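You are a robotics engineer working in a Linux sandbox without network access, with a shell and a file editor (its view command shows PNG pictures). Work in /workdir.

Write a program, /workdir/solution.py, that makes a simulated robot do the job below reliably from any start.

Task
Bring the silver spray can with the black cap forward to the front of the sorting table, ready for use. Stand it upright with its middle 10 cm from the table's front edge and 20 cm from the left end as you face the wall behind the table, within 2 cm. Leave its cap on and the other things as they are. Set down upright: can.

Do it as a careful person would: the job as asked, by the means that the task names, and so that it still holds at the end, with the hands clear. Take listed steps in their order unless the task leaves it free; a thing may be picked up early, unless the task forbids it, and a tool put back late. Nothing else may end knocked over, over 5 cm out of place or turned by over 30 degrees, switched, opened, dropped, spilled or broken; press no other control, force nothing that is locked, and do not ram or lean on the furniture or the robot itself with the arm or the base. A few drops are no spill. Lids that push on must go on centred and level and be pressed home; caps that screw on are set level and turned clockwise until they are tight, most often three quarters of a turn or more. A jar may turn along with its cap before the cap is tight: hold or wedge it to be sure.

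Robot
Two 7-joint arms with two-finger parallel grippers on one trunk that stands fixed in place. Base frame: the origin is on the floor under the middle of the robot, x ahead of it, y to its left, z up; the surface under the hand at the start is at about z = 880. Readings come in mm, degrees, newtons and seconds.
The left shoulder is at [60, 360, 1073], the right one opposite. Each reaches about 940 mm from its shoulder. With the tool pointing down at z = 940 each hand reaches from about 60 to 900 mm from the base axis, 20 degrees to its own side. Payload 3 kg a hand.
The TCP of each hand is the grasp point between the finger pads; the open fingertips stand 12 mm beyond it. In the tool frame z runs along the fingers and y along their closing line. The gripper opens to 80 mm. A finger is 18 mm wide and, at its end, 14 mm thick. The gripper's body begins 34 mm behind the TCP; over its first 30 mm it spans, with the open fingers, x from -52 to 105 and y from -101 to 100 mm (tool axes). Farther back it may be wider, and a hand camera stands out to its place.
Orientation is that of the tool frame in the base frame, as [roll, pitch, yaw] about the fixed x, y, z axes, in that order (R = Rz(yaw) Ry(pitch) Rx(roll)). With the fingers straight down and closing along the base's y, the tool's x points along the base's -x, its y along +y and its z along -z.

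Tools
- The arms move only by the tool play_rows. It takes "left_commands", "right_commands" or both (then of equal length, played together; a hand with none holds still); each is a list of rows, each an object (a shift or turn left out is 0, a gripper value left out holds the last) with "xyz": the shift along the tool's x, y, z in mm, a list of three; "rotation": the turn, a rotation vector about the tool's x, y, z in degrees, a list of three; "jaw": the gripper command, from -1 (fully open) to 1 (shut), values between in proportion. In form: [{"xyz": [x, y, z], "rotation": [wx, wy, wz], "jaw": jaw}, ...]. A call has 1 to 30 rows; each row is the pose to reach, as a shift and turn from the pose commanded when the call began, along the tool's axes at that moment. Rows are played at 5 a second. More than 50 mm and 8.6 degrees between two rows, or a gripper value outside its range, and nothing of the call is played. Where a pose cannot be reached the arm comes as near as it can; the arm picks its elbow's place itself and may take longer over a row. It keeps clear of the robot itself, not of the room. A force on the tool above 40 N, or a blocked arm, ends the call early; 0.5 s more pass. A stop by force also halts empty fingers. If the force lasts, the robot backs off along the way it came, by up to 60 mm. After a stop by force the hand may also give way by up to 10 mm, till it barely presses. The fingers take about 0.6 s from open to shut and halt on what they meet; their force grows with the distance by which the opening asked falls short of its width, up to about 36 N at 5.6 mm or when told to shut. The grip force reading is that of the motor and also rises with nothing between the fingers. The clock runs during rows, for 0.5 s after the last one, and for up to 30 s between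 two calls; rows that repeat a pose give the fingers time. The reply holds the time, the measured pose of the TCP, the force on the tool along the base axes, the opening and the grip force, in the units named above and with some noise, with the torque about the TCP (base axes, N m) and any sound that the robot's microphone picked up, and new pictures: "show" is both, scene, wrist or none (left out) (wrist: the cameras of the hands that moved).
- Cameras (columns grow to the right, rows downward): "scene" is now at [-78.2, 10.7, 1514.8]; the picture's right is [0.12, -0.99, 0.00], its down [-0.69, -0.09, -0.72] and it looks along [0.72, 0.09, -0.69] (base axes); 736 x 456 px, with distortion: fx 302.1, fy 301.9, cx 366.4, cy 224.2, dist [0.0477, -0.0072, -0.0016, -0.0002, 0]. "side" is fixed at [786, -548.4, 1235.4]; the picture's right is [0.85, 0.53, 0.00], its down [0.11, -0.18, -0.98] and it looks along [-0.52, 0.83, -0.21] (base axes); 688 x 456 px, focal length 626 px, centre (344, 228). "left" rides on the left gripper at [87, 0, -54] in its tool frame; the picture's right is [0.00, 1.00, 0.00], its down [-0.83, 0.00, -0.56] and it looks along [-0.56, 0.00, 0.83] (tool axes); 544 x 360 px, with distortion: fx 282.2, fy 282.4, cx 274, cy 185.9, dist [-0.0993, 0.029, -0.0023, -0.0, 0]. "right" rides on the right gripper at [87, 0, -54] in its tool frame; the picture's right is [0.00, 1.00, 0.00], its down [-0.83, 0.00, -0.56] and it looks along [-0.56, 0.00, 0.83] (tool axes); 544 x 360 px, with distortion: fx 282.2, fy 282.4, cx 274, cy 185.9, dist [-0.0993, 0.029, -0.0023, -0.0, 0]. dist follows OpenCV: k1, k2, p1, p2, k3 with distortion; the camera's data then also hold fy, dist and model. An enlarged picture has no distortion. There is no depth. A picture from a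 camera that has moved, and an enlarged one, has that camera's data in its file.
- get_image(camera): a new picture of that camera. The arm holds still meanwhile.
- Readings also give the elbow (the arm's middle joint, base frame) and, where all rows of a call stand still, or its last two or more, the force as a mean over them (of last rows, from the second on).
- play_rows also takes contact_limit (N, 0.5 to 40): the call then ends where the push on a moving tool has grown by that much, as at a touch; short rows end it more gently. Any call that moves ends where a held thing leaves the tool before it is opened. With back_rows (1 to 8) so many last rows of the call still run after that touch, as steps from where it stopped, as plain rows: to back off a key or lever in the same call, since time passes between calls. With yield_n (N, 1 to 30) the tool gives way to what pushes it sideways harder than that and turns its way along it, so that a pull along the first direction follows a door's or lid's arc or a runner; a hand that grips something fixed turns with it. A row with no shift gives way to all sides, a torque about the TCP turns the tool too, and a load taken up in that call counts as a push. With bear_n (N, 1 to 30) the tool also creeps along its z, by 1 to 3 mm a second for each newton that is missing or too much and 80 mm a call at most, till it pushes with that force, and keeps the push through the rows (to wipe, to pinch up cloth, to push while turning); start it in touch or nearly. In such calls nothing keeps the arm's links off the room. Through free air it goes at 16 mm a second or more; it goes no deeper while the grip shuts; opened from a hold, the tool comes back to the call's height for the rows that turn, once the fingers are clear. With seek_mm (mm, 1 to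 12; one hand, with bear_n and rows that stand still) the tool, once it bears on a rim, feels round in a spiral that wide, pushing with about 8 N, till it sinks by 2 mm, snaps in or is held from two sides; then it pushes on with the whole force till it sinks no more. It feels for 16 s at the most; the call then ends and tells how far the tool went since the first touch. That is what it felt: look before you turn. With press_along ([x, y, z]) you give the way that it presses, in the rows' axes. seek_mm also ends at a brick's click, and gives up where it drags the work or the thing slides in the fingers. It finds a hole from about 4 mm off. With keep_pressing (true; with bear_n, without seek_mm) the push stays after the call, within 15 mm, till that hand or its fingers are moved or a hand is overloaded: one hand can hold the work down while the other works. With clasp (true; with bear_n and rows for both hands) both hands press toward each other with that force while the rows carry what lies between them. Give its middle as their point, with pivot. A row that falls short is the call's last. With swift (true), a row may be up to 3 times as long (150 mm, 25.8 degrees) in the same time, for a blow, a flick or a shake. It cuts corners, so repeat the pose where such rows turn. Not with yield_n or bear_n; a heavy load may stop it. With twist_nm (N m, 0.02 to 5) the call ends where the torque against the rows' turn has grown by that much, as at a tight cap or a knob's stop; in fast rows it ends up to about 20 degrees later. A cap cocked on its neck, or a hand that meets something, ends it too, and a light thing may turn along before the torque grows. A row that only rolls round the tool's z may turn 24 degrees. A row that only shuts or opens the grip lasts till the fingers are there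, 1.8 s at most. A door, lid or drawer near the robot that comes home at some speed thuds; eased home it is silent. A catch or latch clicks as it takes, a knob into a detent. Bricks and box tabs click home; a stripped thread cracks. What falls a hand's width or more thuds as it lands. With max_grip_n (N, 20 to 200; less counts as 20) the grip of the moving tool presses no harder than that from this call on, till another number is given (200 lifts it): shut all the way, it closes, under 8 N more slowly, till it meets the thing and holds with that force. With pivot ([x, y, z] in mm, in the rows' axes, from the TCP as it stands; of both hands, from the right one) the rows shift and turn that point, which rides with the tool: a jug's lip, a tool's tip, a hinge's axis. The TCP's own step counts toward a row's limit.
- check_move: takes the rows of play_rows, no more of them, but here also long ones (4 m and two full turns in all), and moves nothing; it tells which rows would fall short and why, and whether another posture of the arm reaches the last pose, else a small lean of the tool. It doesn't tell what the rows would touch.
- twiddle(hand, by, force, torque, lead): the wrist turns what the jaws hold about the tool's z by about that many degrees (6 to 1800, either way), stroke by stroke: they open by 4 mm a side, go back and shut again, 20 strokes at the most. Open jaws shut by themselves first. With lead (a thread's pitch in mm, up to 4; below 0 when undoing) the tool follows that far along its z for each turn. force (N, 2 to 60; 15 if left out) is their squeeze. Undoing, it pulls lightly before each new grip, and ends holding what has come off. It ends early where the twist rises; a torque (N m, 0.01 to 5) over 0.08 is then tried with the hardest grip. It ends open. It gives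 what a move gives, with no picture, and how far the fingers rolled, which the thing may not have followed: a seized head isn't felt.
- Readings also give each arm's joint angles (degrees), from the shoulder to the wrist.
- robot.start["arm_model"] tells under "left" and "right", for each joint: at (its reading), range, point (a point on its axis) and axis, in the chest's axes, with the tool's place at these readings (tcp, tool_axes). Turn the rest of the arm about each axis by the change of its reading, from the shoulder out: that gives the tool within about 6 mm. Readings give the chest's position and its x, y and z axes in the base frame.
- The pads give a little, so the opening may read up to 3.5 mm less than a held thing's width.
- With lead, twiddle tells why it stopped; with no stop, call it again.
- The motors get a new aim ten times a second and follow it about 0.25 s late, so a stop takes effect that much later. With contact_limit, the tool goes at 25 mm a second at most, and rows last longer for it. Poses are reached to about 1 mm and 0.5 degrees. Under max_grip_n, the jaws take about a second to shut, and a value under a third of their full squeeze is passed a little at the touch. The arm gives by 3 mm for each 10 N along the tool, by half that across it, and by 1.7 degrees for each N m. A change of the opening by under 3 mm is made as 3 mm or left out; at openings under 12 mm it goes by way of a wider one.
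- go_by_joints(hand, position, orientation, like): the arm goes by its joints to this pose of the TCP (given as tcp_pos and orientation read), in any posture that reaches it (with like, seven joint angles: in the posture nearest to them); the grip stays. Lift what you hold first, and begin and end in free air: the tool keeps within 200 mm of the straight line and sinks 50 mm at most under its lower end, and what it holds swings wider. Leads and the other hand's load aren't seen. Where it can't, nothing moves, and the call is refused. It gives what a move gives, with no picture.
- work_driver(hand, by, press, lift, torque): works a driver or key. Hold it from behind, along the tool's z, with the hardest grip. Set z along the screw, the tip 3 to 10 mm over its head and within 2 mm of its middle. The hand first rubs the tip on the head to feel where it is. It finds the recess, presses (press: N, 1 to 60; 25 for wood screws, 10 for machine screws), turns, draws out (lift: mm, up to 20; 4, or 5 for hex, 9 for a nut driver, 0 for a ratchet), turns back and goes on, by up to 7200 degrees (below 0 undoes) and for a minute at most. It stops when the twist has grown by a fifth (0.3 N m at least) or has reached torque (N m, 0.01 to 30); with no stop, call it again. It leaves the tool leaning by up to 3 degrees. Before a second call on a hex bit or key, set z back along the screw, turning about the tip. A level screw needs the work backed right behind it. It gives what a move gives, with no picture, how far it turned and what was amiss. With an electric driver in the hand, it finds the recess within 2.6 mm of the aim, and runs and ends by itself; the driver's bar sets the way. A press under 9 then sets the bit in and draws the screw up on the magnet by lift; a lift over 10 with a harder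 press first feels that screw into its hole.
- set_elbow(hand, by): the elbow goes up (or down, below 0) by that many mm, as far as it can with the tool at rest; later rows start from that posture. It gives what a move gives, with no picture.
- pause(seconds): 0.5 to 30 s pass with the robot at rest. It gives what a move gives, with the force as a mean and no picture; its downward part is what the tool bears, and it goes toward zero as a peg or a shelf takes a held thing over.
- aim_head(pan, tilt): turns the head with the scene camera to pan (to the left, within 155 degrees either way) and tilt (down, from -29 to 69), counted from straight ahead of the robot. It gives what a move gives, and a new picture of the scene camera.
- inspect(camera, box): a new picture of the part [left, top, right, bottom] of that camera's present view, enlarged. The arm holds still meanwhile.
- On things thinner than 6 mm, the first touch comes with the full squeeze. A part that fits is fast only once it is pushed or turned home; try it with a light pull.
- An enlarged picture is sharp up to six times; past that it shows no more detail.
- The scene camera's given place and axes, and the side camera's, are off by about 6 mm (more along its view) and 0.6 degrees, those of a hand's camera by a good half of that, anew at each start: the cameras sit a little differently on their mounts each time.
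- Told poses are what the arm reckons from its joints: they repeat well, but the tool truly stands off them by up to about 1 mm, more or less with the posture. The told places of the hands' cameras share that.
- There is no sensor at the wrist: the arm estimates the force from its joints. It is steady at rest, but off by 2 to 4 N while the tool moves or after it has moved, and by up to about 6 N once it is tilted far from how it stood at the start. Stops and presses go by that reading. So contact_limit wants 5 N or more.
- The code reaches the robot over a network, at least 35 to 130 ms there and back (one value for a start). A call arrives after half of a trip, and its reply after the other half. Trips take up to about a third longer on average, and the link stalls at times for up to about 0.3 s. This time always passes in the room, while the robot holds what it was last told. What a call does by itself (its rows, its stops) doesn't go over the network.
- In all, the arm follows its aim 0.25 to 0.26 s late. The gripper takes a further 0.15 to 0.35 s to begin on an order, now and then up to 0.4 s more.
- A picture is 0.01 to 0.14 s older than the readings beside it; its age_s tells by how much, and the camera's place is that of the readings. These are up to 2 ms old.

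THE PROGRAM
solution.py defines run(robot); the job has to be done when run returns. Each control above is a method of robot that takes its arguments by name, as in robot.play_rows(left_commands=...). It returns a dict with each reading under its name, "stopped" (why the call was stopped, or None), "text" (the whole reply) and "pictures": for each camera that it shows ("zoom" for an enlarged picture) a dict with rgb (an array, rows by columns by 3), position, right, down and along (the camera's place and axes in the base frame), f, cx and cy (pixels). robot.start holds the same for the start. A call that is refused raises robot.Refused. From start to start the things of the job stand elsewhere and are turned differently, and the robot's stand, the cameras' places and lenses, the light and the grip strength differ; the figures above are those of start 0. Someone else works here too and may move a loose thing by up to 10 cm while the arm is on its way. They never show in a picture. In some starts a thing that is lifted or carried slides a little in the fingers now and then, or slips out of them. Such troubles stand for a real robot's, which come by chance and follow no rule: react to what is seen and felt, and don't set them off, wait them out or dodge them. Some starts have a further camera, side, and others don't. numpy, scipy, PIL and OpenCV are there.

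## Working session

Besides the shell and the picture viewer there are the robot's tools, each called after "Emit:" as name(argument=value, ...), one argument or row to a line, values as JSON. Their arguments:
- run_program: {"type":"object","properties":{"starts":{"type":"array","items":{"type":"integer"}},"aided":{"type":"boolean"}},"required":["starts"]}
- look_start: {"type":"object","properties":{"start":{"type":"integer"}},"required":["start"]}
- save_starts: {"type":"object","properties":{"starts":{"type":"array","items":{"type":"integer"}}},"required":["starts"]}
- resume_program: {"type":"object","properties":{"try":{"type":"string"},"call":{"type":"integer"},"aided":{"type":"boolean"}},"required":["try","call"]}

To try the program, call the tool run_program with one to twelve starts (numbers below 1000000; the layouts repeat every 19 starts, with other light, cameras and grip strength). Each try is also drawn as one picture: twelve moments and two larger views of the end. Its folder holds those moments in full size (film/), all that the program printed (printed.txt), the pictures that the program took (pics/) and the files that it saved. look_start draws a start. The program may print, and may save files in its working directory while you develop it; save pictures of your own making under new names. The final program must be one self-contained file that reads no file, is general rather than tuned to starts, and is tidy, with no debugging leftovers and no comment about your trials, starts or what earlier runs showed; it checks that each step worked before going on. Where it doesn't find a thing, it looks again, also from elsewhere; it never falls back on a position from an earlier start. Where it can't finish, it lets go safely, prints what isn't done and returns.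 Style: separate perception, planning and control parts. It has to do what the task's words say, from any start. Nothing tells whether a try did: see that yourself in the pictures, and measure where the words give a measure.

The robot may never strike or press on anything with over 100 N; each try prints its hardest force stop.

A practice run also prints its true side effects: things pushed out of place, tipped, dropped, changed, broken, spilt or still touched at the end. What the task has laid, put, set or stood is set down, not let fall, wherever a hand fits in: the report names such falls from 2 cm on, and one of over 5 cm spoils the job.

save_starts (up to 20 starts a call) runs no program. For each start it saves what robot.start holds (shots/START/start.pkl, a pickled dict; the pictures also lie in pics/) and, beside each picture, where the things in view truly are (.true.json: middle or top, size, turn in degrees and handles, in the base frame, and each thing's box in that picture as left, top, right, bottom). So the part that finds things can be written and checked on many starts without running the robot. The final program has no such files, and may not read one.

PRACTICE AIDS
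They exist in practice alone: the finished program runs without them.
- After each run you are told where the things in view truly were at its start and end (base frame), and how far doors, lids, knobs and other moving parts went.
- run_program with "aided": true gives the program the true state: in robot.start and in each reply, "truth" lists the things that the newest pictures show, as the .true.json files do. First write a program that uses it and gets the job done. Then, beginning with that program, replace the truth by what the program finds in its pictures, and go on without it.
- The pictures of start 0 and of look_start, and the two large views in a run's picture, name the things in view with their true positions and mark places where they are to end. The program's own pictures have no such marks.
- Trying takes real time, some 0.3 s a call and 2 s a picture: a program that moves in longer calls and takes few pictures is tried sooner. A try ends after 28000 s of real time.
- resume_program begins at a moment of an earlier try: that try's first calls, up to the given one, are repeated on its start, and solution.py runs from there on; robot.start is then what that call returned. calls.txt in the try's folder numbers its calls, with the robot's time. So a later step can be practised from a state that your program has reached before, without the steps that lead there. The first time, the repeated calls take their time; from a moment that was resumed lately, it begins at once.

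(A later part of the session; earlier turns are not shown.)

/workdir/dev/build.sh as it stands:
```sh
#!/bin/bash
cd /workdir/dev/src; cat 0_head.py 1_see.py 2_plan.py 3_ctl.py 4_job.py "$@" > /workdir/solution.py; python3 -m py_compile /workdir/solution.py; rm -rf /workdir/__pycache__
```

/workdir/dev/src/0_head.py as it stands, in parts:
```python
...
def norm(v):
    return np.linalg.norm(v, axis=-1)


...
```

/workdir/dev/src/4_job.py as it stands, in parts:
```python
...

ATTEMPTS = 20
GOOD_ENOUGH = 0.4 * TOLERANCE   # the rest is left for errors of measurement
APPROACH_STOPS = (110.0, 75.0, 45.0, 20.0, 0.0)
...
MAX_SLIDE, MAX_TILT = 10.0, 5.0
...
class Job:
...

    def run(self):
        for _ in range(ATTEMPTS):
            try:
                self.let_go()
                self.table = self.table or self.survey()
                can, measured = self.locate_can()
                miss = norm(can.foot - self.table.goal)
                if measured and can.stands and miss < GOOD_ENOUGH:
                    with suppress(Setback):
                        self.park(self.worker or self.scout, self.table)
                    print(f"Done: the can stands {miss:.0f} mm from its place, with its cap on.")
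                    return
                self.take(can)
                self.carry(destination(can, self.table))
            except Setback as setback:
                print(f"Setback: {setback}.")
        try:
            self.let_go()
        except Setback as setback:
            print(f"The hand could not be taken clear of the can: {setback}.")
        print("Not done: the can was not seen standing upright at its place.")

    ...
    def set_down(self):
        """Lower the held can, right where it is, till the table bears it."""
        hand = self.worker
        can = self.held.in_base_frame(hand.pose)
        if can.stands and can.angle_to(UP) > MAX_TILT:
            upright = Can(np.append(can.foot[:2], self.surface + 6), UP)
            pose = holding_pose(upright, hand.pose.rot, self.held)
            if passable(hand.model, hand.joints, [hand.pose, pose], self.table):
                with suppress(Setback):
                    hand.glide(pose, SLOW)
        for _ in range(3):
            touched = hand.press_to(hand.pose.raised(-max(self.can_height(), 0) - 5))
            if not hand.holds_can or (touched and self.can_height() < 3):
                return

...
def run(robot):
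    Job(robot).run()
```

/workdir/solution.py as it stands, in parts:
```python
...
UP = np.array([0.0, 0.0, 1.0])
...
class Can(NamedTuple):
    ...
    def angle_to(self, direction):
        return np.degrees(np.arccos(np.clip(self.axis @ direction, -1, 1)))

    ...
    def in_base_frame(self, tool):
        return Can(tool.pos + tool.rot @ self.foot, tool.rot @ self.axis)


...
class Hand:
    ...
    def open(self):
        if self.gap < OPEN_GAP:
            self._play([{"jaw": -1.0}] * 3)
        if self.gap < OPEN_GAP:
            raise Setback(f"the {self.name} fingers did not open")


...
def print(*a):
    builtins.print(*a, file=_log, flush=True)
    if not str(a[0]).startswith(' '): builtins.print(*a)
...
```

```bash
cd /workdir/runs; cat ../dev/stress.py; for s in 024_start*; do grep -h -B1 -E "^Setback" $s/log.txt | grep fit_held | sed -E 's/.*az (-?[0-9]+) tilt ([0-9.]+) s ([0-9.]+) err (\[[^]]*\]) truetilt ([0-9a-zA-Z]+).*array\((\[[^]]*\])\), ([0-9.]+)\).*/tilt \2 s \3 err \4 true \5 foot \6 gap \7/' ; done
```

```text
import glob,re,sys,numpy as np
D=[]
for f in sorted(glob.glob('/workdir/runs/%s*/log.txt'%sys.argv[1])):
    prev=None; poses=[]; out=[]; n=0; z0=[]
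    for l in open(f):
        m=re.match(r'\s+([\d.]+) ([lr]) R \[([^\]]*)\]',l)
        if m: poses.append(np.array(m[3].split(),float))
        m=re.match(r'\s+HOLD trip (\d+) x (\S+) z (\S+) tilt (\S+)',l)
        if m:
            cur=float(m[2]),float(m[3]); n+=1
            if prev is None: z0.append(cur[1])
            if prev and cur[0]<prev[0]-6:
                mv=poses[-1]-poses[-2]; k='V' if abs(mv[2])>10 else 'B' if mv[0]<0 else 'F'
                out.append('#%d%s x%.0f z%.0f>%.0f'%(n,k,cur[0]-prev[0],prev[1],cur[1])); D.append((k,cur[1]-prev[1],cur[1]))
            prev=cur
        if l.startswith('Setback'):
            prev=None
            if 'slid' not in l and 'in sight' not in l: out.append('[#%d %s]'%(n,l[9:75].strip()))
    print(f.split('/')[3],n,'z0 %.1f'%np.mean(z0),'; '.join(out))
for k in 'VBF': print(k,'drift',sorted(round(d[1]) for d in D if d[0]==k),'end',sorted(round(d[2]) for d in D if d[0]==k))
```

```bash
cd /workdir/runs; for s in 024_start*; do grep -h -B2 -E "^Setback" $s/log.txt | grep fit_held | sed -E 's/.*az (-?[0-9]+) tilt ([0-9.]+) s ([0-9.]+) err (\[[^]]*\]) truetilt ([0-9a-zA-Z]+).*array\((\[[^]]*\])\), ([0-9.]+)\).*/tilt \2 s \3 err \4 true \5 foot \6 gap \7/' ; done; grep -h "^Setback" 024_start*/log.txt | cut -c1-150 | sort | uniq -c
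```

```text
tilt 1.7 s 0.80 err [ 1.4 -2.2  0.5] true 1 foot [-138.9,    1.3,   10.7] gap 63.7
tilt 4.3 s 0.46 err [ 8.2 -0.5 -2.1] true 3 foot [-142.5,   -5.2,   -1.7] gap 63.5
tilt 7.3 s 0.35 err [16.5 -3.6 -1.1] true 2 foot [-144.5,    5. ,   26.6] gap 63.2
tilt 1.8 s 0.61 err [ 4.  -2.4 -0.8] true 1 foot [-127.3,    2.1,    6.5] gap 62.8
tilt 1.6 s 0.81 err [2.9 1.6 3.8] true 1 foot [-136.4,   -4.7,    3.6] gap 63.2
tilt 9.4 s 0.67 err [ -7.4 -10.7   3.4] true 0 foot [-139. ,   12.5,   26.6] gap 63.4
tilt 0.5 s 0.75 err [3.5 0.9 2.9] true 0 foot [-129.8,   -3.2,   -1.5] gap 62.8
tilt 1.6 s 0.80 err [-1.5 -0.5 -0. ] true 0 foot [-136.3,   -0.2,   -1.6] gap 62.6
tilt 2.0 s 0.80 err [-1.4  0.5 -0. ] true 1 foot [-137.4,   -0.5,   -5.4] gap 62.6
tilt 1.6 s 0.81 err [-2.3 -0.3  0.5] true 0 foot [-135.5,    0. ,   -6.3] gap 62.6
tilt 2.0 s 0.79 err [-1.9  0.2  0.4] true 4 foot [-144.8,    1.6,    8.3] gap 62.6
tilt 14.8 s 0.60 err [ 23.5 -12.4   1.3] true 1 foot [-140.4,   23.9,   33.4] gap 62.6
tilt 2.5 s 0.74 err [5.8 1.  1.3] true 1 foot [-132.2,    0.3,    7.7] gap 63.2
tilt 1.7 s 0.77 err [5.1 1.8 1.3] true 0 foot [-138. ,   -0.7,    6.5] gap 62.9
tilt 8.3 s 0.56 err [-6.3  4.2  1.6] true 2 foot [-134.9,   -9.3,  -14.4] gap 63.2
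tilt 1.2 s 0.68 err [-0.7  2.1  0.7] true 1 foot [-137.1,   -2.4,    3.2] gap 62.9
tilt 3.9 s 0.56 err [-0.3  1.4 -0.1] true 1 foot [-137.4,   -0.9,   -5.6] gap 62.9
tilt 28.0 s 0.63 err [-23.5   4.    6.4] true 13 foot [-121.7,   -2.2,  -57.3] gap 61.8
tilt 1.5 s 0.81 err [-0.6  2.7  0.1] true 3 foot [-140.7,   -2. ,    9. ] gap 62.6
tilt 10.1 s 0.56 err [-10.8   4.4   2.1] true 3 foot [-138.8,  -10.3,  -19.4] gap 63.2
tilt 4.3 s 0.59 err [-6.3  3.7 13.9] true 1 foot [-124.2,    4.3,   -9.2] gap 63.0
tilt 0.9 s 0.52 err [ 0.5 -1.6 11.8] true 1 foot [-127. ,    0.3,    1.2] gap 63.6
tilt 19.0 s 0.47 err [ -1.  -30.9  11.7] true 3 foot [-133.1,  -21.8,   52.8] gap 63.8
tilt 2.7 s 0.57 err [ 1.6  2.9 14. ] true 1 foot [-124.8,   -6.1,   -2.7] gap 62.7
tilt 3.1 s 0.59 err [ 0.2 -2.6 10.8] true 2 foot [-125.1,   -5.5,    6. ] gap 63.3
tilt 8.0 s 0.52 err [ 7.4 -9.7 15.2] true 0 foot [-121.1,  -11. ,   20.9] gap 62.7
tilt 2.2 s 0.60 err [-1.3 -1.1 11.1] true 2 foot [-124.9,   -3.7,    3.8] gap 63.3
tilt 11.9 s 0.49 err [  3.9 -15.1  14.2] true 2 foot [-122.1,  -17.6,   26.3] gap 63.3
tilt 8.1 s 0.34 err [  1.3 -12.7  22.2] true 1 foot [-119.2,  -11.9,   23.8] gap 63.6
tilt 1.9 s 0.79 err [-0.7 -1.4  0.7] true 1 foot [-123.4,    1.2,    2.1] gap 63.6
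tilt 8.4 s 0.56 err [ -1.9 -14.8   7.3] true 0 foot [-125. ,   14.9,   23.4] gap 63.3
tilt 1.2 s 0.56 err [-0.4  0.7 10.5] true 0 foot [-123.5,   -1.2,   -0.7] gap 63.0
tilt 0.5 s 0.43 err [-0.1 -0.3 12.6] true 1 foot [-124. ,    0.6,   -0.3] gap 63.0
tilt 2.7 s 0.56 err [ 2.9  0.7 16.7] true 1 foot [-120.7,   -7.7,    0.4] gap 63.3
tilt 1.0 s 0.81 err [-0.6  0.9  1. ] true 1 foot [-137.4,    0.2,    7.1] gap 62.9
tilt 0.9 s 0.84 err [-1.1  0.2  0.8] true 1 foot [-126.8,    1.7,   -2.9] gap 63.2
tilt 0.7 s 0.82 err [-1.2 -0.1  1. ] true 1 foot [-123.9,   -0.7,   -4. ] gap 62.9
tilt 0.5 s 0.69 err [-1.7 -0.   1.1] true 1 foot [-126.3,    0.4,   -3.5] gap 62.9
tilt 0.3 s 0.82 err [-2.5  0.6  1.3] true 1 foot [-138.6,   -0.2,    4.7] gap 62.9
tilt 0.4 s 0.82 err [-0.3  0.5  1.3] true 1 foot [-123.9,   -1.3,   -1.6] gap 62.9
tilt 1.3 s 0.55 err [-1.6  0.1  0.5] true 0 foot [-143.4,   -1.4,   -0.4] gap 62.9
tilt 12.1 s 0.49 err [-13.2  -4.    3.3] true 1 foot [-133.5,   10. ,  -29.4] gap 62.9
tilt 0.9 s 0.82 err [-0.2  1.1  0.7] true 1 foot [-137.6,   -2.8,    7.1] gap 62.9
tilt 0.8 s 0.78 err [-0.1  2.2  0.4] true 0 foot [-137.4,   -3. ,    7.1] gap 62.6
tilt 1.1 s 0.81 err [-1.4  1.2  0.2] true 0 foot [-138. ,   -1.2,    2.5] gap 62.6
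tilt 0.3 s 0.80 err [-0.1  0.7  0.2] true 0 foot [-138.2,   -1.6,    5.4] gap 62.6
tilt 0.8 s 0.81 err [-1.2  0.7  0.8] true 1 foot [-131.5,   -1.4,   -4.9] gap 62.9
tilt 2.1 s 0.76 err [ 4.8  1.3 -0.7] true 0 foot [-138.5,   -2.4,    2.9] gap 62.9
tilt 6.9 s 0.53 err [-5.7  3.7  1.9] true 1 foot [-134.4,   -4.7,  -15.4] gap 62.8
tilt 7.2 s 0.60 err [-10.1   0.9   3.4] true 3 foot [-137.4,    4.5,   -5.9] gap 61.9
tilt 0.5 s 0.69 err [1.2 0.1 0.6] true 0 foot [-138.1,   -1.3,    9.3] gap 63.2
tilt 7.7 s 0.31 err [ 3.3 -7.4 -0.9] true 0 foot [-137.9,   17.3,   -5.2] gap 62.8
tilt 7.1 s 0.38 err [ 2.6  3.9 -0.1] true 2 foot [-140.2,   -8.3,  -11.5] gap 63.0
tilt 1.5 s 0.78 err [-1.5  0.8 -0.2] true 0 foot [-137.2,    0.2,   -2.9] gap 62.7
tilt 1.3 s 0.78 err [-1.7  1.7  0.1] true 0 foot [-137.9,    0.1,   -4.8] gap 62.7
tilt 0.7 s 0.75 err [-1.1  0.6  0.7] true 2 foot [-138.6,   -0.5,    7.4] gap 62.7
tilt 1.8 s 0.83 err [-2.9  1.1  0.3] true 1 foot [-145.6,   -0.9,   -5.6] gap 62.9
tilt 10.4 s 0.52 err [-7.8  6.3  0.2] true 1 foot [-146. ,  -12.3,  -25.6] gap 62.7
      1 Setback: stopped in row 4 (left hand): the held thing left the tool; the commanded pose is now the measured one.
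      1 Setback: stopped in row 5 (left hand): the held thing left the tool; the commanded pose is now the measured one.
      1 Setback: stopped in row 5 (right hand): the held thing left the tool; the commanded pose is now the measured one.
     58 Setback: the can has slid in the fingers.
```

```bash
cd /workdir/dev && python3 - <<'E'
p='src/4_job.py'; s=open(p).read()
old=s[s.index("        can = self.held.in_base_frame(hand.pose)\n        if can.stands and can.angle_to(UP) > MAX_TILT:"):s.index("        for _ in range(3):\n            touched")]
s=s.replace(old,"")
s=s.replace("ATTEMPTS = 20\n","ATTEMPTS = 24\nPATIENCE = 6                    # so many attempts in a row may end before the can is gripped\n")
s=s.replace("""    def run(self):
        for _ in range(ATTEMPTS):
""","""    def run(self):
        fruitless = 0
        for _ in range(ATTEMPTS):
""")
s=s.replace("""                print(f"Setback: {setback}.")
        try:
""","""                print(f"Setback: {setback}.")
            fruitless = fruitless + 1 if self.held is None else 0
            if fruitless == PATIENCE:
                break
        try:
""")
open(p,'w').write(s)
E
./build.sh; sed -n '/^# The job/,$p' ../solution.py | sed -n '1,60p'; sed -n '/def set_down/,$p' ../solution.py; awk 'length>100' ../solution.py; python3 -m pyflakes ../solution.py 2>&1 | head
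python3 - <<'E'
import ast,re
s=open('/workdir/solution.py').read(); t=ast.parse(s)
names=set()
for n in ast.walk(t):
    if isinstance(n,(ast.FunctionDef,ast.ClassDef)): names.add(n.name)
for n in t.body:
    if isinstance(n,ast.Assign):
        for x in ast.walk(n.targets[0]):
            if isinstance(x,ast.Name): names.add(x.id)
print([n for n in names if len(re.findall(r'\b'+n+r'\b',s))<2])
E
```

```text
# The job
# ------------------------------------------------------------------------------------------------

ATTEMPTS = 24
PATIENCE = 6                    # so many attempts in a row may end before the can is gripped
GOOD_ENOUGH = 0.4 * TOLERANCE   # the rest is left for errors of measurement
APPROACH_STOPS = (110.0, 75.0, 45.0, 20.0, 0.0)
CARRY_LEG = 30.0
MAX_SLIDE, MAX_TILT = 10.0, 5.0


def first_found(findings, complaint):
    found = next(filter(None, findings), None)
    if found is None:
        raise Setback(complaint)
    return found


class Job:
    def __init__(self, robot):
        self.link = Link(robot)
        self.hands = {name: Hand(self.link, name) for name in ("left", "right")}
        self.scout = self.hands["left"]
        self.worker = None       # the hand that is at the can
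        self.table = None
        self.held = None         # the can in the worker's tool frame
        self.surface = TABLE_Z   # the height at which the can rested when it was taken

    def run(self):
        fruitless = 0
        for _ in range(ATTEMPTS):
            try:
                self.let_go()
                self.table = self.table or self.survey()
                can, measured = self.locate_can()
                miss = norm(can.foot - self.table.goal)
                if measured and can.stands and miss < GOOD_ENOUGH:
                    with suppress(Setback):
                        self.park(self.worker or self.scout, self.table)
                    print(f"Done: the can stands {miss:.0f} mm from its place, with its cap on.")
                    return
                self.take(can)
                self.carry(destination(can, self.table))
            except Setback as setback:
                print(f"Setback: {setback}.")
            fruitless = fruitless + 1 if self.held is None else 0
            if fruitless == PATIENCE:
                break
        try:
            self.let_go()
        except Setback as setback:
            print(f"The hand could not be taken clear of the can: {setback}.")
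        print("Not done: the can was not seen standing upright at its place.")

    # Looking ------------------------------------------------------------------------------------

    def scout_views(self, poses, table):
        """Pictures from the scout's camera at one pose after the other."""
        self.park(self.hands["right"], table)
        self.worker = None
    def set_down(self):
        """Lower the held can, right where it is, till the table bears it."""
        hand = self.worker
        for _ in range(3):
            touched = hand.press_to(hand.pose.raised(-max(self.can_height(), 0) - 5))
            if not hand.holds_can or (touched and self.can_height() < 3):
                return

    def can_height(self):
        return self.held.in_base_frame(self.worker.pose).lowest_z - self.surface

    def let_go(self):
        """Set down what the worker holds, and take the hand back and up."""
        hand = self.worker
        if hand is None:
            return
        if self.held is not None and hand.holds_can:
            self.set_down()
        self.held = None
        hand.open()
        if hand.pose.pos[2] < HIGH_Z - 20:
            back, up = plan_withdrawal(hand.model, hand.joints, hand.pose, self.table)
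            hand.glide(back, CAREFUL, within=20)
            hand.glide(up, FAST, within=20)


def run(robot):
    Job(robot).run()
python3.13: No module named pyflakes
[]
```

```bash
cd /workdir/dev && cp ../solution.py final_v2.py && md5sum ../solution.py
```

```text
9004dfb7696a5f60d3d767859dfa24dd  ../solution.py
```

Emit:
run_program(
  starts=[6001,6002,6003,6004,6005,6006,6007,6008,6009,6010,6011,6012],
)

```text
start 6001: the program ran to its end; ended at 187 s after 166 calls; force stops 0; side effects: none; picture: runs/026_start6001/film.png
truly, at the start (base frame, mm): capped cleaner can middle [876.0, -48.0, 962.0], turned -77.0 degrees; tied video cable middle [420.0, -302.0, 889.0], turned -100.0 degrees; laptop battery middle [410.0, -500.0, 890.0], turned -75.0 degrees; parts bin middle [730.0, -380.0, 950.0], turned -90.0 degrees
truly, at the end (base frame, mm): capped cleaner can middle [390.0, -3.0, 962.0], turned -79.0 degrees; laptop battery middle [410.0, -500.0, 890.0], turned -75.0 degrees; tied video cable middle [420.0, -302.0, 889.0], turned -100.0 degrees
Setback: the can has slid in the fingers.
Setback: the can has slid in the fingers.
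Setback: the can has slid in the fingers.
Setback: the can has slid in the fingers.
Done: the can stands 3 mm from its place, with its cap on.

start 6002: the program ran to its end; ended at 93 s after 81 calls; force stops 0; side effects: none; picture: runs/026_start6002/film.png
truly, at the start (base frame, mm): capped cleaner can middle [591.0, -211.0, 962.0], turned -146.0 degrees; sorting table top [660.0, -550.0, 880.0], turned -180.0 degrees; can cap middle [591.0, -211.0, 1063.0], turned -146.0 degrees; tied video cable middle [392.0, -270.0, 889.0], turned -100.0 degrees; laptop battery middle [460.0, -550.0, 890.0], turned -75.0 degrees; parts bin middle [780.0, -430.0, 950.0], turned -90.0 degrees
truly, at the end (base frame, mm): capped cleaner can middle [436.0, -53.0, 962.0], turned -145.0 degrees; sorting table top [660.0, -550.0, 880.0], turned -180.0 degrees; laptop battery middle [460.0, -550.0, 890.0], turned -75.0 degrees; tied video cable middle [392.0, -270.0, 889.0], turned -100.0 degrees
Setback: the can has slid in the fingers.
Done: the can stands 1 mm from its place, with its cap on.

start 6003: the program ran to its end; ended at 98 s after 87 calls; force stops 0; side effects: none; picture: runs/026_start6003/film.png
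truly, at the start (base frame, mm): capped cleaner can middle [755.0, -212.0, 962.0], turned 94.0 degrees; sorting table top [660.0, -550.0, 880.0], turned -180.0 degrees; can cap middle [755.0, -212.0, 1063.0], turned 94.0 degrees; tied video cable middle [470.0, -181.0, 889.0], turned -100.0 degrees; parts bin middle [780.0, -430.0, 950.0], turned -90.0 degrees; laptop battery middle [460.0, -550.0, 890.0], turned -75.0 degrees
truly, at the end (base frame, mm): capped cleaner can middle [437.0, -53.0, 962.0], turned 81.0 degrees; sorting table top [660.0, -550.0, 880.0], turned -180.0 degrees; laptop battery middle [460.0, -550.0, 890.0], turned -75.0 degrees
Setback: the can has slid in the fingers.
Done: the can stands 3 mm from its place, with its cap on.

start 6004: the program ran to its end; ended at 51 s after 43 calls; force stops 0; side effects: none; picture: runs/026_start6004/film.png
truly, at the start (base frame, mm): capped cleaner can middle [520.0, 29.0, 962.0], turned -82.0 degrees; sorting table top [660.0, -500.0, 880.0], turned 180.0 degrees; can cap middle [520.0, 29.0, 1063.0], turned -82.0 degrees; tied video cable middle [470.0, -253.0, 889.0], turned -100.0 degrees; parts bin middle [780.0, -380.0, 950.0], turned -90.0 degrees; laptop battery middle [460.0, -500.0, 890.0], turned -75.0 degrees
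truly, at the end (base frame, mm): capped cleaner can middle [444.0, 0.0, 962.0], turned -81.0 degrees; sorting table top [660.0, -500.0, 880.0], turned 180.0 degrees; laptop battery middle [460.0, -500.0, 890.0], turned -75.0 degrees; tied video cable middle [470.0, -253.0, 889.0], turned -100.0 degrees
Done: the can stands 3 mm from its place, with its cap on.

start 6005: the program ran to its end; ended at 93 s after 80 calls; force stops 0; side effects: none; picture: runs/026_start6005/film.png
truly, at the start (base frame, mm): capped cleaner can middle [651.0, 23.0, 962.0], turned -1.0 degrees; sorting table top [610.0, -550.0, 880.0], turned 180.0 degrees; can cap middle [651.0, 23.0, 1063.0], turned -1.0 degrees; tied video cable middle [452.0, -270.0, 889.0], turned -100.0 degrees; parts bin middle [730.0, -430.0, 950.0], turned -90.0 degrees
truly, at the end (base frame, mm): capped cleaner can middle [394.0, -45.0, 962.0], turned -1.0 degrees; laptop battery middle [410.0, -550.0, 890.0], turned -75.0 degrees; tied video cable middle [452.0, -270.0, 889.0], turned -100.0 degrees
Setback: the can has slid in the fingers.
Done: the can stands 5 mm from its place, with its cap on.

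start 6006: the program ran to its end; ended at 82 s after 72 calls; force stops 0; side effects: none; picture: runs/026_start6006/film.png
truly, at the start (base frame, mm): capped cleaner can middle [799.0, -159.0, 962.0], turned -113.0 degrees; sorting table top [560.0, -500.0, 880.0], turned -180.0 degrees; parts bin middle [680.0, -380.0, 950.0], turned -90.0 degrees; can cap middle [799.0, -159.0, 1063.0], turned -113.0 degrees; tied video cable middle [370.0, -298.0, 889.0], turned -100.0 degrees; laptop battery middle [360.0, -500.0, 890.0], turned -75.0 degrees
truly, at the end (base frame, mm): capped cleaner can middle [341.0, -3.0, 962.0], turned 178.0 degrees; sorting table top [560.0, -500.0, 880.0], turned -180.0 degrees; laptop battery middle [360.0, -500.0, 890.0], turned -75.0 degrees; tied video cable middle [370.0, -298.0, 889.0], turned -100.0 degrees
Done: the can stands 2 mm from its place, with its cap on.

start 6007: the program ran to its end; ended at 52 s after 45 calls; force stops 0; side effects: none; picture: runs/026_start6007/film.png
truly, at the start (base frame, mm): capped cleaner can middle [451.0, -18.0, 962.0], turned -148.0 degrees; sorting table top [610.0, -550.0, 880.0], turned -180.0 degrees; can cap middle [451.0, -18.0, 1063.0], turned -148.0 degrees; tied video cable middle [420.0, -179.0, 889.0], turned -100.0 degrees; parts bin middle [730.0, -430.0, 950.0], turned -90.0 degrees; laptop battery middle [410.0, -550.0, 890.0], turned -75.0 degrees
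truly, at the end (base frame, mm): capped cleaner can middle [389.0, -50.0, 962.0], turned -148.0 degrees; laptop battery middle [410.0, -550.0, 890.0], turned -75.0 degrees
Done: the can stands 2 mm from its place, with its cap on.

start 6008: the program ran to its end; ended at 102 s after 91 calls; force stops 0; side effects: none; picture: runs/026_start6008/film.png
truly, at the start (base frame, mm): capped cleaner can middle [815.0, 74.0, 962.0], turned -18.0 degrees; sorting table top [610.0, -500.0, 880.0], turned 180.0 degrees; parts bin middle [730.0, -380.0, 950.0], turned -90.0 degrees; tied video cable middle [420.0, -260.0, 889.0], turned -100.0 degrees; can cap middle [815.0, 74.0, 1063.0], turned -18.0 degrees; laptop battery middle [410.0, -500.0, 890.0], turned -75.0 degrees
truly, at the end (base frame, mm): capped cleaner can middle [389.0, 2.0, 962.0], turned -14.0 degrees; sorting table top [610.0, -500.0, 880.0], turned 180.0 degrees; laptop battery middle [410.0, -500.0, 890.0], turned -75.0 degrees; tied video cable middle [420.0, -260.0, 889.0], turned -100.0 degrees
Setback: the can has slid in the fingers.
Done: the can stands 3 mm from its place, with its cap on.

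start 6009: the program ran to its end; ended at 109 s after 95 calls; force stops 0; side effects: none; picture: runs/026_start6009/film.png
truly, at the start (base frame, mm): capped cleaner can middle [550.0, 73.0, 962.0], turned -20.0 degrees; sorting table top [660.0, -500.0, 880.0], turned 180.0 degrees; can cap middle [550.0, 73.0, 1063.0], turned -20.0 degrees; parts bin middle [780.0, -380.0, 950.0], turned -90.0 degrees; tied video cable middle [408.0, -220.0, 889.0], turned -100.0 degrees
truly, at the end (base frame, mm): capped cleaner can middle [438.0, 0.0, 962.0], turned -19.0 degrees; sorting table top [660.0, -500.0, 880.0], turned 180.0 degrees; laptop battery middle [460.0, -500.0, 890.0], turned -75.0 degrees
Setback: the can has slid in the fingers.
Setback: the can has slid in the fingers.
Done: the can stands 1 mm from its place, with its cap on.

start 6010: the program ran to its end; ended at 80 s after 73 calls; force stops 0; side effects: none; picture: runs/026_start6010/film.png
truly, at the start (base frame, mm): capped cleaner can middle [927.0, -21.0, 962.0], turned -168.0 degrees; sorting table top [660.0, -500.0, 880.0], turned 180.0 degrees; tied video cable middle [470.0, -130.0, 889.0], turned -100.0 degrees; parts bin middle [780.0, -380.0, 950.0], turned -90.0 degrees; laptop battery middle [460.0, -500.0, 890.0], turned -75.0 degrees
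truly, at the end (base frame, mm): capped cleaner can middle [440.0, -2.0, 962.0], turned -168.0 degrees; sorting table top [660.0, -500.0, 880.0], turned 180.0 degrees; laptop battery middle [460.0, -500.0, 890.0], turned -75.0 degrees
Done: the can stands 2 mm from its place, with its cap on.

start 6011: the program ran to its end; ended at 58 s after 51 calls; force stops 0; side effects: none; picture: runs/026_start6011/film.png
truly, at the start (base frame, mm): capped cleaner can middle [490.0, 38.0, 962.0], turned 135.0 degrees; can cap middle [490.0, 38.0, 1063.0], turned 135.0 degrees; tied video cable middle [420.0, -240.0, 889.0], turned -100.0 degrees; parts bin middle [730.0, -430.0, 950.0], turned -90.0 degrees; laptop battery middle [410.0, -550.0, 890.0], turned -75.0 degrees
truly, at the end (base frame, mm): capped cleaner can middle [387.0, -52.0, 962.0], turned 134.0 degrees; laptop battery middle [410.0, -550.0, 890.0], turned -75.0 degrees
Done: the can stands 1 mm from its place, with its cap on.

start 6012: the program ran to its end; ended at 55 s after 51 calls; force stops 0; side effects: none; picture: runs/026_start6012/film.png
truly, at the start (base frame, mm): capped cleaner can middle [484.0, -156.0, 962.0], turned -70.0 degrees; sorting table top [610.0, -500.0, 880.0], turned -180.0 degrees; can cap middle [484.0, -156.0, 1063.0], turned -70.0 degrees; tied video cable middle [420.0, -290.0, 889.0], turned -100.0 degrees; parts bin middle [730.0, -380.0, 950.0], turned -90.0 degrees; laptop battery middle [410.0, -500.0, 890.0], turned -75.0 degrees
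truly, at the end (base frame, mm): capped cleaner can middle [387.0, -2.0, 962.0], turned -70.0 degrees; laptop battery middle [410.0, -500.0, 890.0], turned -75.0 degrees; tied video cable middle [420.0, -290.0, 889.0], turned -100.0 degrees
Done: the can stands 1 mm from its place, with its cap on.
```

```bash
cd /workdir/dev && ./build.sh 9_dbg.py; head -c 1500 ../runs/026_start6005/calls.txt; ls ../runs/026_start6005/pics | head -50 | tr '\n' ' '
```

```text
1 0.2 s get_image
2 2.0 s go_by_joints
3 3.2 s play_rows
4 4.8 s go_by_joints
5 4.8 s get_image
6 6.6 s go_by_joints
7 8.3 s go_by_joints
8 8.4 s get_image
9 8.5 s get_image
10 15.0 s go_by_joints
11 16.7 s go_by_joints
12 18.4 s go_by_joints
13 18.5 s get_image
14 21.2 s play_rows
15 21.3 s get_image
16 22.8 s play_rows
17 22.9 s get_image
18 24.4 s play_rows
19 24.5 s get_image
20 25.8 s play_rows
21 25.9 s get_image
22 27.1 s play_rows
23 27.2 s get_image
24 28.4 s play_rows
25 28.5 s get_image
26 30.4 s play_rows
27 30.5 s get_image
28 32.8 s play_rows
29 32.9 s get_image
30 35.3 s play_rows
31 36.7 s play_rows
32 38.9 s play_rows
33 40.9 s play_rows
34 41.0 s get_image
35 46.4 s go_by_joints
36 46.5 s get_image
37 49.2 s play_rows
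38 49.3 s get_image
39 50.8 s play_rows
40 50.9 s get_image
41 52.4 s play_rows
42 52.5 s get_image
43 53.7 s play_rows
44 53.8 s get_image
45 55.1 s play_rows
46 55.2 s get_image
47 56.4 s play_rows
48 56.5 s get_image
49 58.0 s play_rows
50 58.1 s get_image
51 59.9 s play_rows
52 60.0 s get_image
53 62.0 s play_rows
54 62.1 s get_image
55 64.1 s play_rows
56 64.2 s get_image
57 66.1 s play_rows
58 66.2 s get_image
59 68.2 s play_rows
60 68.3 s get_image
61 70.3 s play_rows
62 70.4 s get_image
63 72.4 s play_rows
64 72.5 s get_image
65 74.4 s play_rows
66 74.5 s get_image
67 76.5 s play_rows
68 76.6 s get_image
69 78.5 s play_rows
70 78.6 s get_image
71 80.2 s play_rows
72 80.3 s get_image
73 81.6 s play_rows
74 83.2 s play_rows
75 84.7 s play000_left.json 000_left.png 000_right.json 000_right.png 000_scene.json 000_scene.png 000_side.json 000_side.png 001_scene.json 001_scene.png 005_left.json 005_left.png 009_left.json 009_left.png 010_left.json 010_left.png 015_left.json 015_left.png 018_left.json 018_left.png 020_left.json 020_left.png 022_left.json 022_left.png 024_left.json 024_left.png 027_left.json 027_left.png 029_left.json 029_left.png 031_left.json 031_left.png 034_left.json 034_left.png 040_left.json 040_left.png 043_left.json 043_left.png 045_left.json 045_left.png 047_left.json 047_left.png 050_left.json 050_left.png 052_left.json 052_left.png 054_left.json 054_left.png 056_left.json 056_left.png 
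```

Emit:
run_program(
  starts=[6001,6002,6003,6005,6008,6009],
  aided=true,
)

```text
start 6001: the program ran to its end; ended at 162 s after 144 calls; force stops 0; side effects: none; picture: runs/027_start6001/film.png
truly, at the start (base frame, mm): capped cleaner can middle [876.0, -48.0, 962.0], turned -77.0 degrees; tied video cable middle [420.0, -302.0, 889.0], turned -100.0 degrees; laptop battery middle [410.0, -500.0, 890.0], turned -75.0 degrees; parts bin middle [730.0, -380.0, 950.0], turned -90.0 degrees
truly, at the end (base frame, mm): capped cleaner can middle [390.0, -2.0, 962.0], turned -83.0 degrees; laptop battery middle [410.0, -500.0, 890.0], turned -75.0 degrees; tied video cable middle [420.0, -302.0, 889.0], turned -100.0 degrees
Setback: the can has slid in the fingers.
Setback: the can has slid in the fingers.
Setback: the can has slid in the fingers.
Done: the can stands 3 mm from its place, with its cap on.
END [389.3  -1.8 880. ] (array([390.,  -2., 962.]), 0)

start 6002: the program ran to its end; ended at 122 s after 106 calls; force stops 0; side effects: none; picture: runs/027_start6002/film.png
truly, at the start (base frame, mm): capped cleaner can middle [591.0, -211.0, 962.0], turned -146.0 degrees; sorting table top [660.0, -550.0, 880.0], turned -180.0 degrees; can cap middle [591.0, -211.0, 1063.0], turned -146.0 degrees; tied video cable middle [392.0, -270.0, 889.0], turned -100.0 degrees; laptop battery middle [460.0, -550.0, 890.0], turned -75.0 degrees; parts bin middle [780.0, -430.0, 950.0], turned -90.0 degrees
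truly, at the end (base frame, mm): capped cleaner can middle [440.0, -52.0, 962.0], turned -149.0 degrees; sorting table top [660.0, -550.0, 880.0], turned -180.0 degrees; laptop battery middle [460.0, -550.0, 890.0], turned -75.0 degrees; tied video cable middle [392.0, -270.0, 889.0], turned -100.0 degrees
Setback: the can has slid in the fingers.
Setback: the can has slid in the fingers.
Done: the can stands 4 mm from its place, with its cap on.
END [436.8 -50.9 880. ] (array([440., -52., 962.]), 0)

start 6003: the program ran to its end; ended at 73 s after 64 calls; force stops 0; side effects: none; picture: runs/027_start6003/film.png
truly, at the start (base frame, mm): capped cleaner can middle [755.0, -212.0, 962.0], turned 94.0 degrees; sorting table top [660.0, -550.0, 880.0], turned -180.0 degrees; can cap middle [755.0, -212.0, 1063.0], turned 94.0 degrees; tied video cable middle [470.0, -181.0, 889.0], turned -100.0 degrees; parts bin middle [780.0, -430.0, 950.0], turned -90.0 degrees; laptop battery middle [460.0, -550.0, 890.0], turned -75.0 degrees
truly, at the end (base frame, mm): capped cleaner can middle [437.0, -52.0, 962.0], turned 79.0 degrees; sorting table top [660.0, -550.0, 880.0], turned -180.0 degrees; laptop battery middle [460.0, -550.0, 890.0], turned -75.0 degrees
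Done: the can stands 2 mm from its place, with its cap on.
END [437.4 -49.9 880. ] (array([437., -52., 962.]), 0)

start 6005: the program ran to its end; ended at 129 s after 111 calls; force stops 0; side effects: none; picture: runs/027_start6005/film.png
truly, at the start (base frame, mm): capped cleaner can middle [651.0, 23.0, 962.0], turned -1.0 degrees; sorting table top [610.0, -550.0, 880.0], turned 180.0 degrees; can cap middle [651.0, 23.0, 1063.0], turned -1.0 degrees; tied video cable middle [452.0, -270.0, 889.0], turned -100.0 degrees; parts bin middle [730.0, -430.0, 950.0], turned -90.0 degrees
truly, at the end (base frame, mm): capped cleaner can middle [394.0, -45.0, 962.0], turned -2.0 degrees; laptop battery middle [410.0, -550.0, 890.0], turned -75.0 degrees; tied video cable middle [452.0, -270.0, 889.0], turned -100.0 degrees
Setback: the can has slid in the fingers.
Done: the can stands 5 mm from its place, with its cap on.
END [392.2 -50.3 880. ] (array([394., -45., 962.]), 0)

start 6008: the program ran to its end; ended at 102 s after 91 calls; force stops 0; side effects: none; picture: runs/027_start6008/film.png
truly, at the start (base frame, mm): capped cleaner can middle [815.0, 74.0, 962.0], turned -18.0 degrees; sorting table top [610.0, -500.0, 880.0], turned 180.0 degrees; parts bin middle [730.0, -380.0, 950.0], turned -90.0 degrees; tied video cable middle [420.0, -260.0, 889.0], turned -100.0 degrees; can cap middle [815.0, 74.0, 1063.0], turned -18.0 degrees; laptop battery middle [410.0, -500.0, 890.0], turned -75.0 degrees
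truly, at the end (base frame, mm): capped cleaner can middle [389.0, 2.0, 962.0], turned -10.0 degrees; sorting table top [610.0, -500.0, 880.0], turned 180.0 degrees; laptop battery middle [410.0, -500.0, 890.0], turned -75.0 degrees; tied video cable middle [420.0, -260.0, 889.0], turned -100.0 degrees
Setback: the can has slid in the fingers.
Done: the can stands 3 mm from its place, with its cap on.
END [388.7  -0.1 880. ] (array([389.,   2., 962.]), 0)

start 6009: the program ran to its end; ended at 54 s after 47 calls; force stops 0; side effects: none; picture: runs/027_start6009/film.png
truly, at the start (base frame, mm): capped cleaner can middle [550.0, 73.0, 962.0], turned -20.0 degrees; sorting table top [660.0, -500.0, 880.0], turned 180.0 degrees; can cap middle [550.0, 73.0, 1063.0], turned -20.0 degrees; parts bin middle [780.0, -380.0, 950.0], turned -90.0 degrees; tied video cable middle [408.0, -220.0, 889.0], turned -100.0 degrees
truly, at the end (base frame, mm): capped cleaner can middle [437.0, -3.0, 962.0], turned -20.0 degrees; sorting table top [660.0, -500.0, 880.0], turned 180.0 degrees; laptop battery middle [460.0, -500.0, 890.0], turned -75.0 degrees
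Done: the can stands 2 mm from its place, with its cap on.
END [438.8  -0.4 880. ] (array([437.,  -3., 962.]), 0)
```

```bash
cd /workdir/dev && cp final_v2.py ../solution.py; cd ../runs; for s in 027_start*; do echo == $s; grep -h -B4 -E "^Setback" $s/log.txt | cut -c1-170; done
```

```text
== 027_start6001
      49.6 l R [ 618.5  -23.1 1019.5] [  35.   20.   10.  122. -130.   67.  -30.] [0.6, 0.6, -3.4] 62.9 19.0 clr 81   
  fit_held_can ('[618.  -23.3 991.2] az 139 tilt 0.3 s 0.75 err [-0.   0.7  1.2] truetilt 1', array([-110.8,   -0.9,   -1.8]), 62.9)
      52.3 l R [ 591.7  -20.2 1020.8] [  36.   17.   11.  126. -128.   69.  -30.] [3.2, -0.1, 2.6] 62.6 19.9 clr 81   
  fit_held_can ('[601.9 -20.8 965.6] az 164 tilt 1.5 s 0.82 err [-1.1  0.2  1.6] truetilt 3', array([-137.9,   -0.4,    9.8]), 62.6)
Setback: the can has slid in the fingers.
--
      82.4 l R [ 551.6  -16.2 1019.4] [  37.   12.   12.  134. -132.   68.  -25.] [1.5, 1.9, -5.7] 63.2 19.2 clr 81   
  fit_held_can ('[552.  -16.1 991.7] az 137 tilt 0.4 s 0.70 err [1.  0.9 1.7] truetilt 1', array([-110.1,   -2.3,   -0.5]), 63.2)
      84.8 l R [ 524.3  -13.3 1019.5] [  38.    9.   13.  138. -130.   69.  -26.] [0.9, 0.3, 1.8] 63.2 18.9 clr 81   
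  fit_held_can ('[529.2 -14.  964.3] az 6 tilt 0.3 s 0.83 err [1.2 0.  1.3] truetilt 1', array([-137.7,   -1.7,    3.8]), 63.2)
Setback: the can has slid in the fingers.
--
      109.2 l R [530.1 -15.6 991.7] [  31.   14.   20.  136. -132.   73.  -25.] [-0.3, 2.7, 2.5] 63.2 18.8 clr 53   
  fit_held_can ('[528.8 -14.9 963.8] az -58 tilt 1.0 s 0.72 err [0.8 0.1 0.8] truetilt 0', array([-110.3,   -2.4,   -2.9]), 63.2)
      111.9 l R [ 528.4  -14.  1018.7] [  30.   10.   20.  137. -131.   71.  -26.] [0.2, 0.3, 2.1] 62.9 18.3 clr 79   
  fit_held_can ('[528.2 -14.8 964.7] az 33 tilt 1.3 s 0.55 err [0.2 0.2 1.7] truetilt 1', array([-136.4,   -1.4,   -3.9]), 62.9)
Setback: the can has slid in the fingers.
== 027_start6002
      31.4 l R [ 591.5 -211.4  991.5] [  49.   35.    3.  101. -145.   52.  -25.] [0.6, 3.0, -1.1] 63.0 21.9 clr 37   
  fit_held_can ('[ 591.4 -210.6  963.6] az -94 tilt 1.0 s 0.74 err [0.4 1.4 0.6] truetilt 0', array([-110.4,   -2.1,   -0.9]), 63.0)
      34.0 l R [ 591.5 -209.4 1017.8] [  49.   32.    3.  101. -144.   50.  -26.] [2.6, 0.8, -2.1] 62.7 22.3 clr 39   
  fit_held_can ('[ 592.6 -211.8  971.7] az 90 tilt 1.3 s 0.60 err [ 2.6 -0.8  6.7] truetilt 1', array([-128.7,    1.5,    2. ]), 62.7)
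Setback: the can has slid in the fingers.
--
      71.0 l R [ 513.4 -129.3 1017. ] [  76.   18.  -22.  125. -140.   56.  -16.] [3.3, 1.2, -4.3] 63.0 22.5 clr 78   
  fit_held_can ('[ 513.3 -129.3  988.5] az -14 tilt 0.2 s 0.69 err [ 0.3  1.7 -1.5] truetilt 1', array([-110.9,   -2.2,   -1.3]), 63.0)
      73.4 l R [ 494.2 -110.8 1018.3] [  77.   15.  -22.  130. -138.   60.  -17.] [5.3, 0.3, 2.6] 62.7 22.5 clr 79   
  fit_held_can ('[ 502.6 -116.4  964.3] az 122 tilt 3.3 s 0.79 err [-0.4  1.6 -0.7] truetilt 4', array([-136.7,    1.5,   11.1]), 62.7)
Setback: the can has slid in the fingers.
== 027_start6003
== 027_start6005
      37.1 l R [ 592.3    4.1 1019.2] [  40.   15.    4.  129. -130.   67.  -28.] [0.8, -1.4, -4.9] 63.5 20.2 clr 81   
  fit_held_can ('[593.7   4.4 991.4] az -147 tilt 1.2 s 0.54 err [ 1.7 -0.6  1.4] truetilt 1', array([-110.4,   -0.2,    1.3]), 63.5)
      39.8 l R [ 563.1   -3.8 1019.1] [  42.   13.    6.  132. -127.   68.  -28.] [0.1, -0.9, -0.2] 63.6 20.1 clr 81   
  fit_held_can ('[561.9  -4.7 964.6] az 21 tilt 7.4 s 0.51 err [-3.1 -1.7  1.6] truetilt 1', array([-136.3,    4.7,  -11.1]), 63.6)
Setback: the can has slid in the fingers.
== 027_start6008
      31.5 l R [ 783.1   68.7 1020.3] [  27.   32.   -0.  101. -144.   52.  -26.] [2.9, 2.5, -7.0] 63.3 20.2 clr 77   
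  fit_held_can ('[782.3  69.4 990.1] az -79 tilt 0.4 s 0.65 err [-1.7 -0.6  0.1] truetilt 2', array([-112.6,   -0.1,   -4.8]), 63.3)
      34.2 l R [ 756.    64.3 1020.7] [  28.   29.    0.  107. -143.   55.  -25.] [3.3, 4.4, -0.7] 63.0 19.7 clr 75   
  fit_held_can ('[766.9  63.7 965.4] az 60 tilt 0.8 s 0.80 err [-0.1 -1.3  2.4] truetilt 0', array([-138.1,    2. ,    4.3]), 63.0)
Setback: the can has slid in the fingers.
== 027_start6009
```

```bash
cd /workdir/dev && cp final_v1.py ../solution.py
```

```text
(no output)
```

Emit:
run_program(
  starts=[6001,6002,6003,6005,6008,6009],
  aided=true,
)

```text
start 6001: the program ran to its end; ended at 75 s after 65 calls; force stops 0; side effects: none; picture: runs/028_start6001/film.png
truly, at the start (base frame, mm): capped cleaner can middle [876.0, -48.0, 962.0], turned -77.0 degrees; tied video cable middle [420.0, -302.0, 889.0], turned -100.0 degrees; laptop battery middle [410.0, -500.0, 890.0], turned -75.0 degrees; parts bin middle [730.0, -380.0, 950.0], turned -90.0 degrees
truly, at the end (base frame, mm): capped cleaner can middle [391.0, -2.0, 962.0], turned -77.0 degrees; laptop battery middle [410.0, -500.0, 890.0], turned -75.0 degrees; tied video cable middle [420.0, -302.0, 889.0], turned -100.0 degrees
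Done: the can stands 3 mm from its place, with its cap on.

start 6002: the program ran to its end; ended at 87 s after 75 calls; force stops 0; side effects: none; picture: runs/028_start6002/film.png
truly, at the start (base frame, mm): capped cleaner can middle [591.0, -211.0, 962.0], turned -146.0 degrees; sorting table top [660.0, -550.0, 880.0], turned -180.0 degrees; can cap middle [591.0, -211.0, 1063.0], turned -146.0 degrees; tied video cable middle [392.0, -270.0, 889.0], turned -100.0 degrees; laptop battery middle [460.0, -550.0, 890.0], turned -75.0 degrees; parts bin middle [780.0, -430.0, 950.0], turned -90.0 degrees
truly, at the end (base frame, mm): capped cleaner can middle [436.0, -52.0, 962.0], turned -148.0 degrees; sorting table top [660.0, -550.0, 880.0], turned -180.0 degrees; laptop battery middle [460.0, -550.0, 890.0], turned -75.0 degrees; tied video cable middle [392.0, -270.0, 889.0], turned -100.0 degrees
Setback: the can has slid in the fingers.
Done: the can stands 1 mm from its place, with its cap on.

start 6003: the program ran to its end; ended at 68 s after 58 calls; force stops 0; side effects: none; picture: runs/028_start6003/film.png
truly, at the start (base frame, mm): capped cleaner can middle [755.0, -212.0, 962.0], turned 94.0 degrees; sorting table top [660.0, -550.0, 880.0], turned -180.0 degrees; can cap middle [755.0, -212.0, 1063.0], turned 94.0 degrees; tied video cable middle [470.0, -181.0, 889.0], turned -100.0 degrees; parts bin middle [780.0, -430.0, 950.0], turned -90.0 degrees; laptop battery middle [460.0, -550.0, 890.0], turned -75.0 degrees
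truly, at the end (base frame, mm): capped cleaner can middle [436.0, -54.0, 962.0], turned 78.0 degrees; sorting table top [660.0, -550.0, 880.0], turned -180.0 degrees; laptop battery middle [460.0, -550.0, 890.0], turned -75.0 degrees
Done: the can stands 4 mm from its place, with its cap on.

start 6005: the program ran to its end; ended at 61 s after 53 calls; force stops 0; side effects: none; picture: runs/028_start6005/film.png
truly, at the start (base frame, mm): capped cleaner can middle [651.0, 23.0, 962.0], turned -1.0 degrees; sorting table top [610.0, -550.0, 880.0], turned 180.0 degrees; can cap middle [651.0, 23.0, 1063.0], turned -1.0 degrees; tied video cable middle [452.0, -270.0, 889.0], turned -100.0 degrees; parts bin middle [730.0, -430.0, 950.0], turned -90.0 degrees
truly, at the end (base frame, mm): capped cleaner can middle [393.0, -50.0, 962.0], turned 0.0 degrees; laptop battery middle [410.0, -550.0, 890.0], turned -75.0 degrees; tied video cable middle [452.0, -270.0, 889.0], turned -100.0 degrees
Done: the can stands 1 mm from its place, with its cap on.

start 6008: the program ran to its end; ended at 69 s after 60 calls; force stops 0; side effects: none; picture: runs/028_start6008/film.png
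truly, at the start (base frame, mm): capped cleaner can middle [815.0, 74.0, 962.0], turned -18.0 degrees; sorting table top [610.0, -500.0, 880.0], turned 180.0 degrees; parts bin middle [730.0, -380.0, 950.0], turned -90.0 degrees; tied video cable middle [420.0, -260.0, 889.0], turned -100.0 degrees; can cap middle [815.0, 74.0, 1063.0], turned -18.0 degrees; laptop battery middle [410.0, -500.0, 890.0], turned -75.0 degrees
truly, at the end (base frame, mm): capped cleaner can middle [388.0, 3.0, 962.0], turned -18.0 degrees; sorting table top [610.0, -500.0, 880.0], turned 180.0 degrees; laptop battery middle [410.0, -500.0, 890.0], turned -75.0 degrees; tied video cable middle [420.0, -260.0, 889.0], turned -100.0 degrees
Done: the can stands 4 mm from its place, with its cap on.

start 6009: the program ran to its end; ended at 54 s after 47 calls; force stops 0; side effects: none; picture: runs/028_start6009/film.png
truly, at the start (base frame, mm): capped cleaner can middle [550.0, 73.0, 962.0], turned -20.0 degrees; sorting table top [660.0, -500.0, 880.0], turned 180.0 degrees; can cap middle [550.0, 73.0, 1063.0], turned -20.0 degrees; parts bin middle [780.0, -380.0, 950.0], turned -90.0 degrees; tied video cable middle [408.0, -220.0, 889.0], turned -100.0 degrees
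truly, at the end (base frame, mm): capped cleaner can middle [438.0, -1.0, 962.0], turned -20.0 degrees; sorting table top [660.0, -500.0, 880.0], turned 180.0 degrees; laptop battery middle [460.0, -500.0, 890.0], turned -75.0 degrees
Done: the can stands 2 mm from its place, with its cap on.
```

```bash
cd /workdir/dev && cp final_v2.py ../solution.py && md5sum ../solution.py
```

```text
9004dfb7696a5f60d3d767859dfa24dd  ../solution.py
```

```bash
cd /workdir/dev; python3 - <<'E'
import glob,re,numpy as np
for run in ('021','024'):
    T=D=N=0
    for f in sorted(glob.glob('/workdir/runs/%s*/log.txt'%run)):
        t=d=n=0; prev=None
        for l in open(f):
            m=re.match(r'\s+([\d.]+) ([lr]) R \[([^\]]*)\] \[[^\]]*\] \[[^\]]*\] ([\d.]+)',l)
            if m:
                cur=(float(m[1]),np.array(m[3].split(),float),float(m[4]))
                if prev and 60<prev[2]<70 and max(cur[1][2],prev[1][2])>1005: t+=cur[0]-prev[0]; d+=np.linalg.norm(cur[1]-prev[1])
                prev=cur
            if l.startswith('Setback') and ('slid' in l or 'left the tool' in l or 'not in the fingers' in l): n+=1
        print(run,f.split('/')[3][9:],'held %.0f s %.0f mm, events %d'%(t,d,n))
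        T+=t;D+=d;N+=n
    print(run,'TOTAL %.0f s %.0f mm %d events: %.3f /s  %.2f /m'%(T,D,N,N/T,1000*N/D))
E
```

```text
021 101 held 161 s 2305 mm, events 4
021 123456 held 103 s 1393 mm, events 2
021 184202 held 189 s 2606 mm, events 4
021 3009 held 135 s 1887 mm, events 4
021 4001 held 31 s 360 mm, events 1
021 43 held 144 s 2147 mm, events 1
021 47 held 149 s 2374 mm, events 1
021 5008 held 184 s 2504 mm, events 4
021 5013 held 193 s 2703 mm, events 5
021 5020 held 94 s 1212 mm, events 4
021 740808 held 195 s 2214 mm, events 7
021 851909 held 120 s 1673 mm, events 5
021 TOTAL 1697 s 23376 mm 42 events: 0.025 /s  1.80 /m
024 101 held 199 s 2618 mm, events 4
024 123456 held 200 s 2462 mm, events 3
024 184202 held 224 s 2714 mm, events 6
024 3009 held 45 s 516 mm, events 2
024 5001 held 218 s 2674 mm, events 6
024 5003 held 174 s 2483 mm, events 0
024 5008 held 286 s 2842 mm, events 14
024 5013 held 228 s 2800 mm, events 8
024 5018 held 182 s 2473 mm, events 0
024 5020 held 213 s 2673 mm, events 7
024 740808 held 206 s 2419 mm, events 5
024 851909 held 183 s 2347 mm, events 6
024 TOTAL 2358 s 29021 mm 61 events: 0.026 /s  2.10 /m
```

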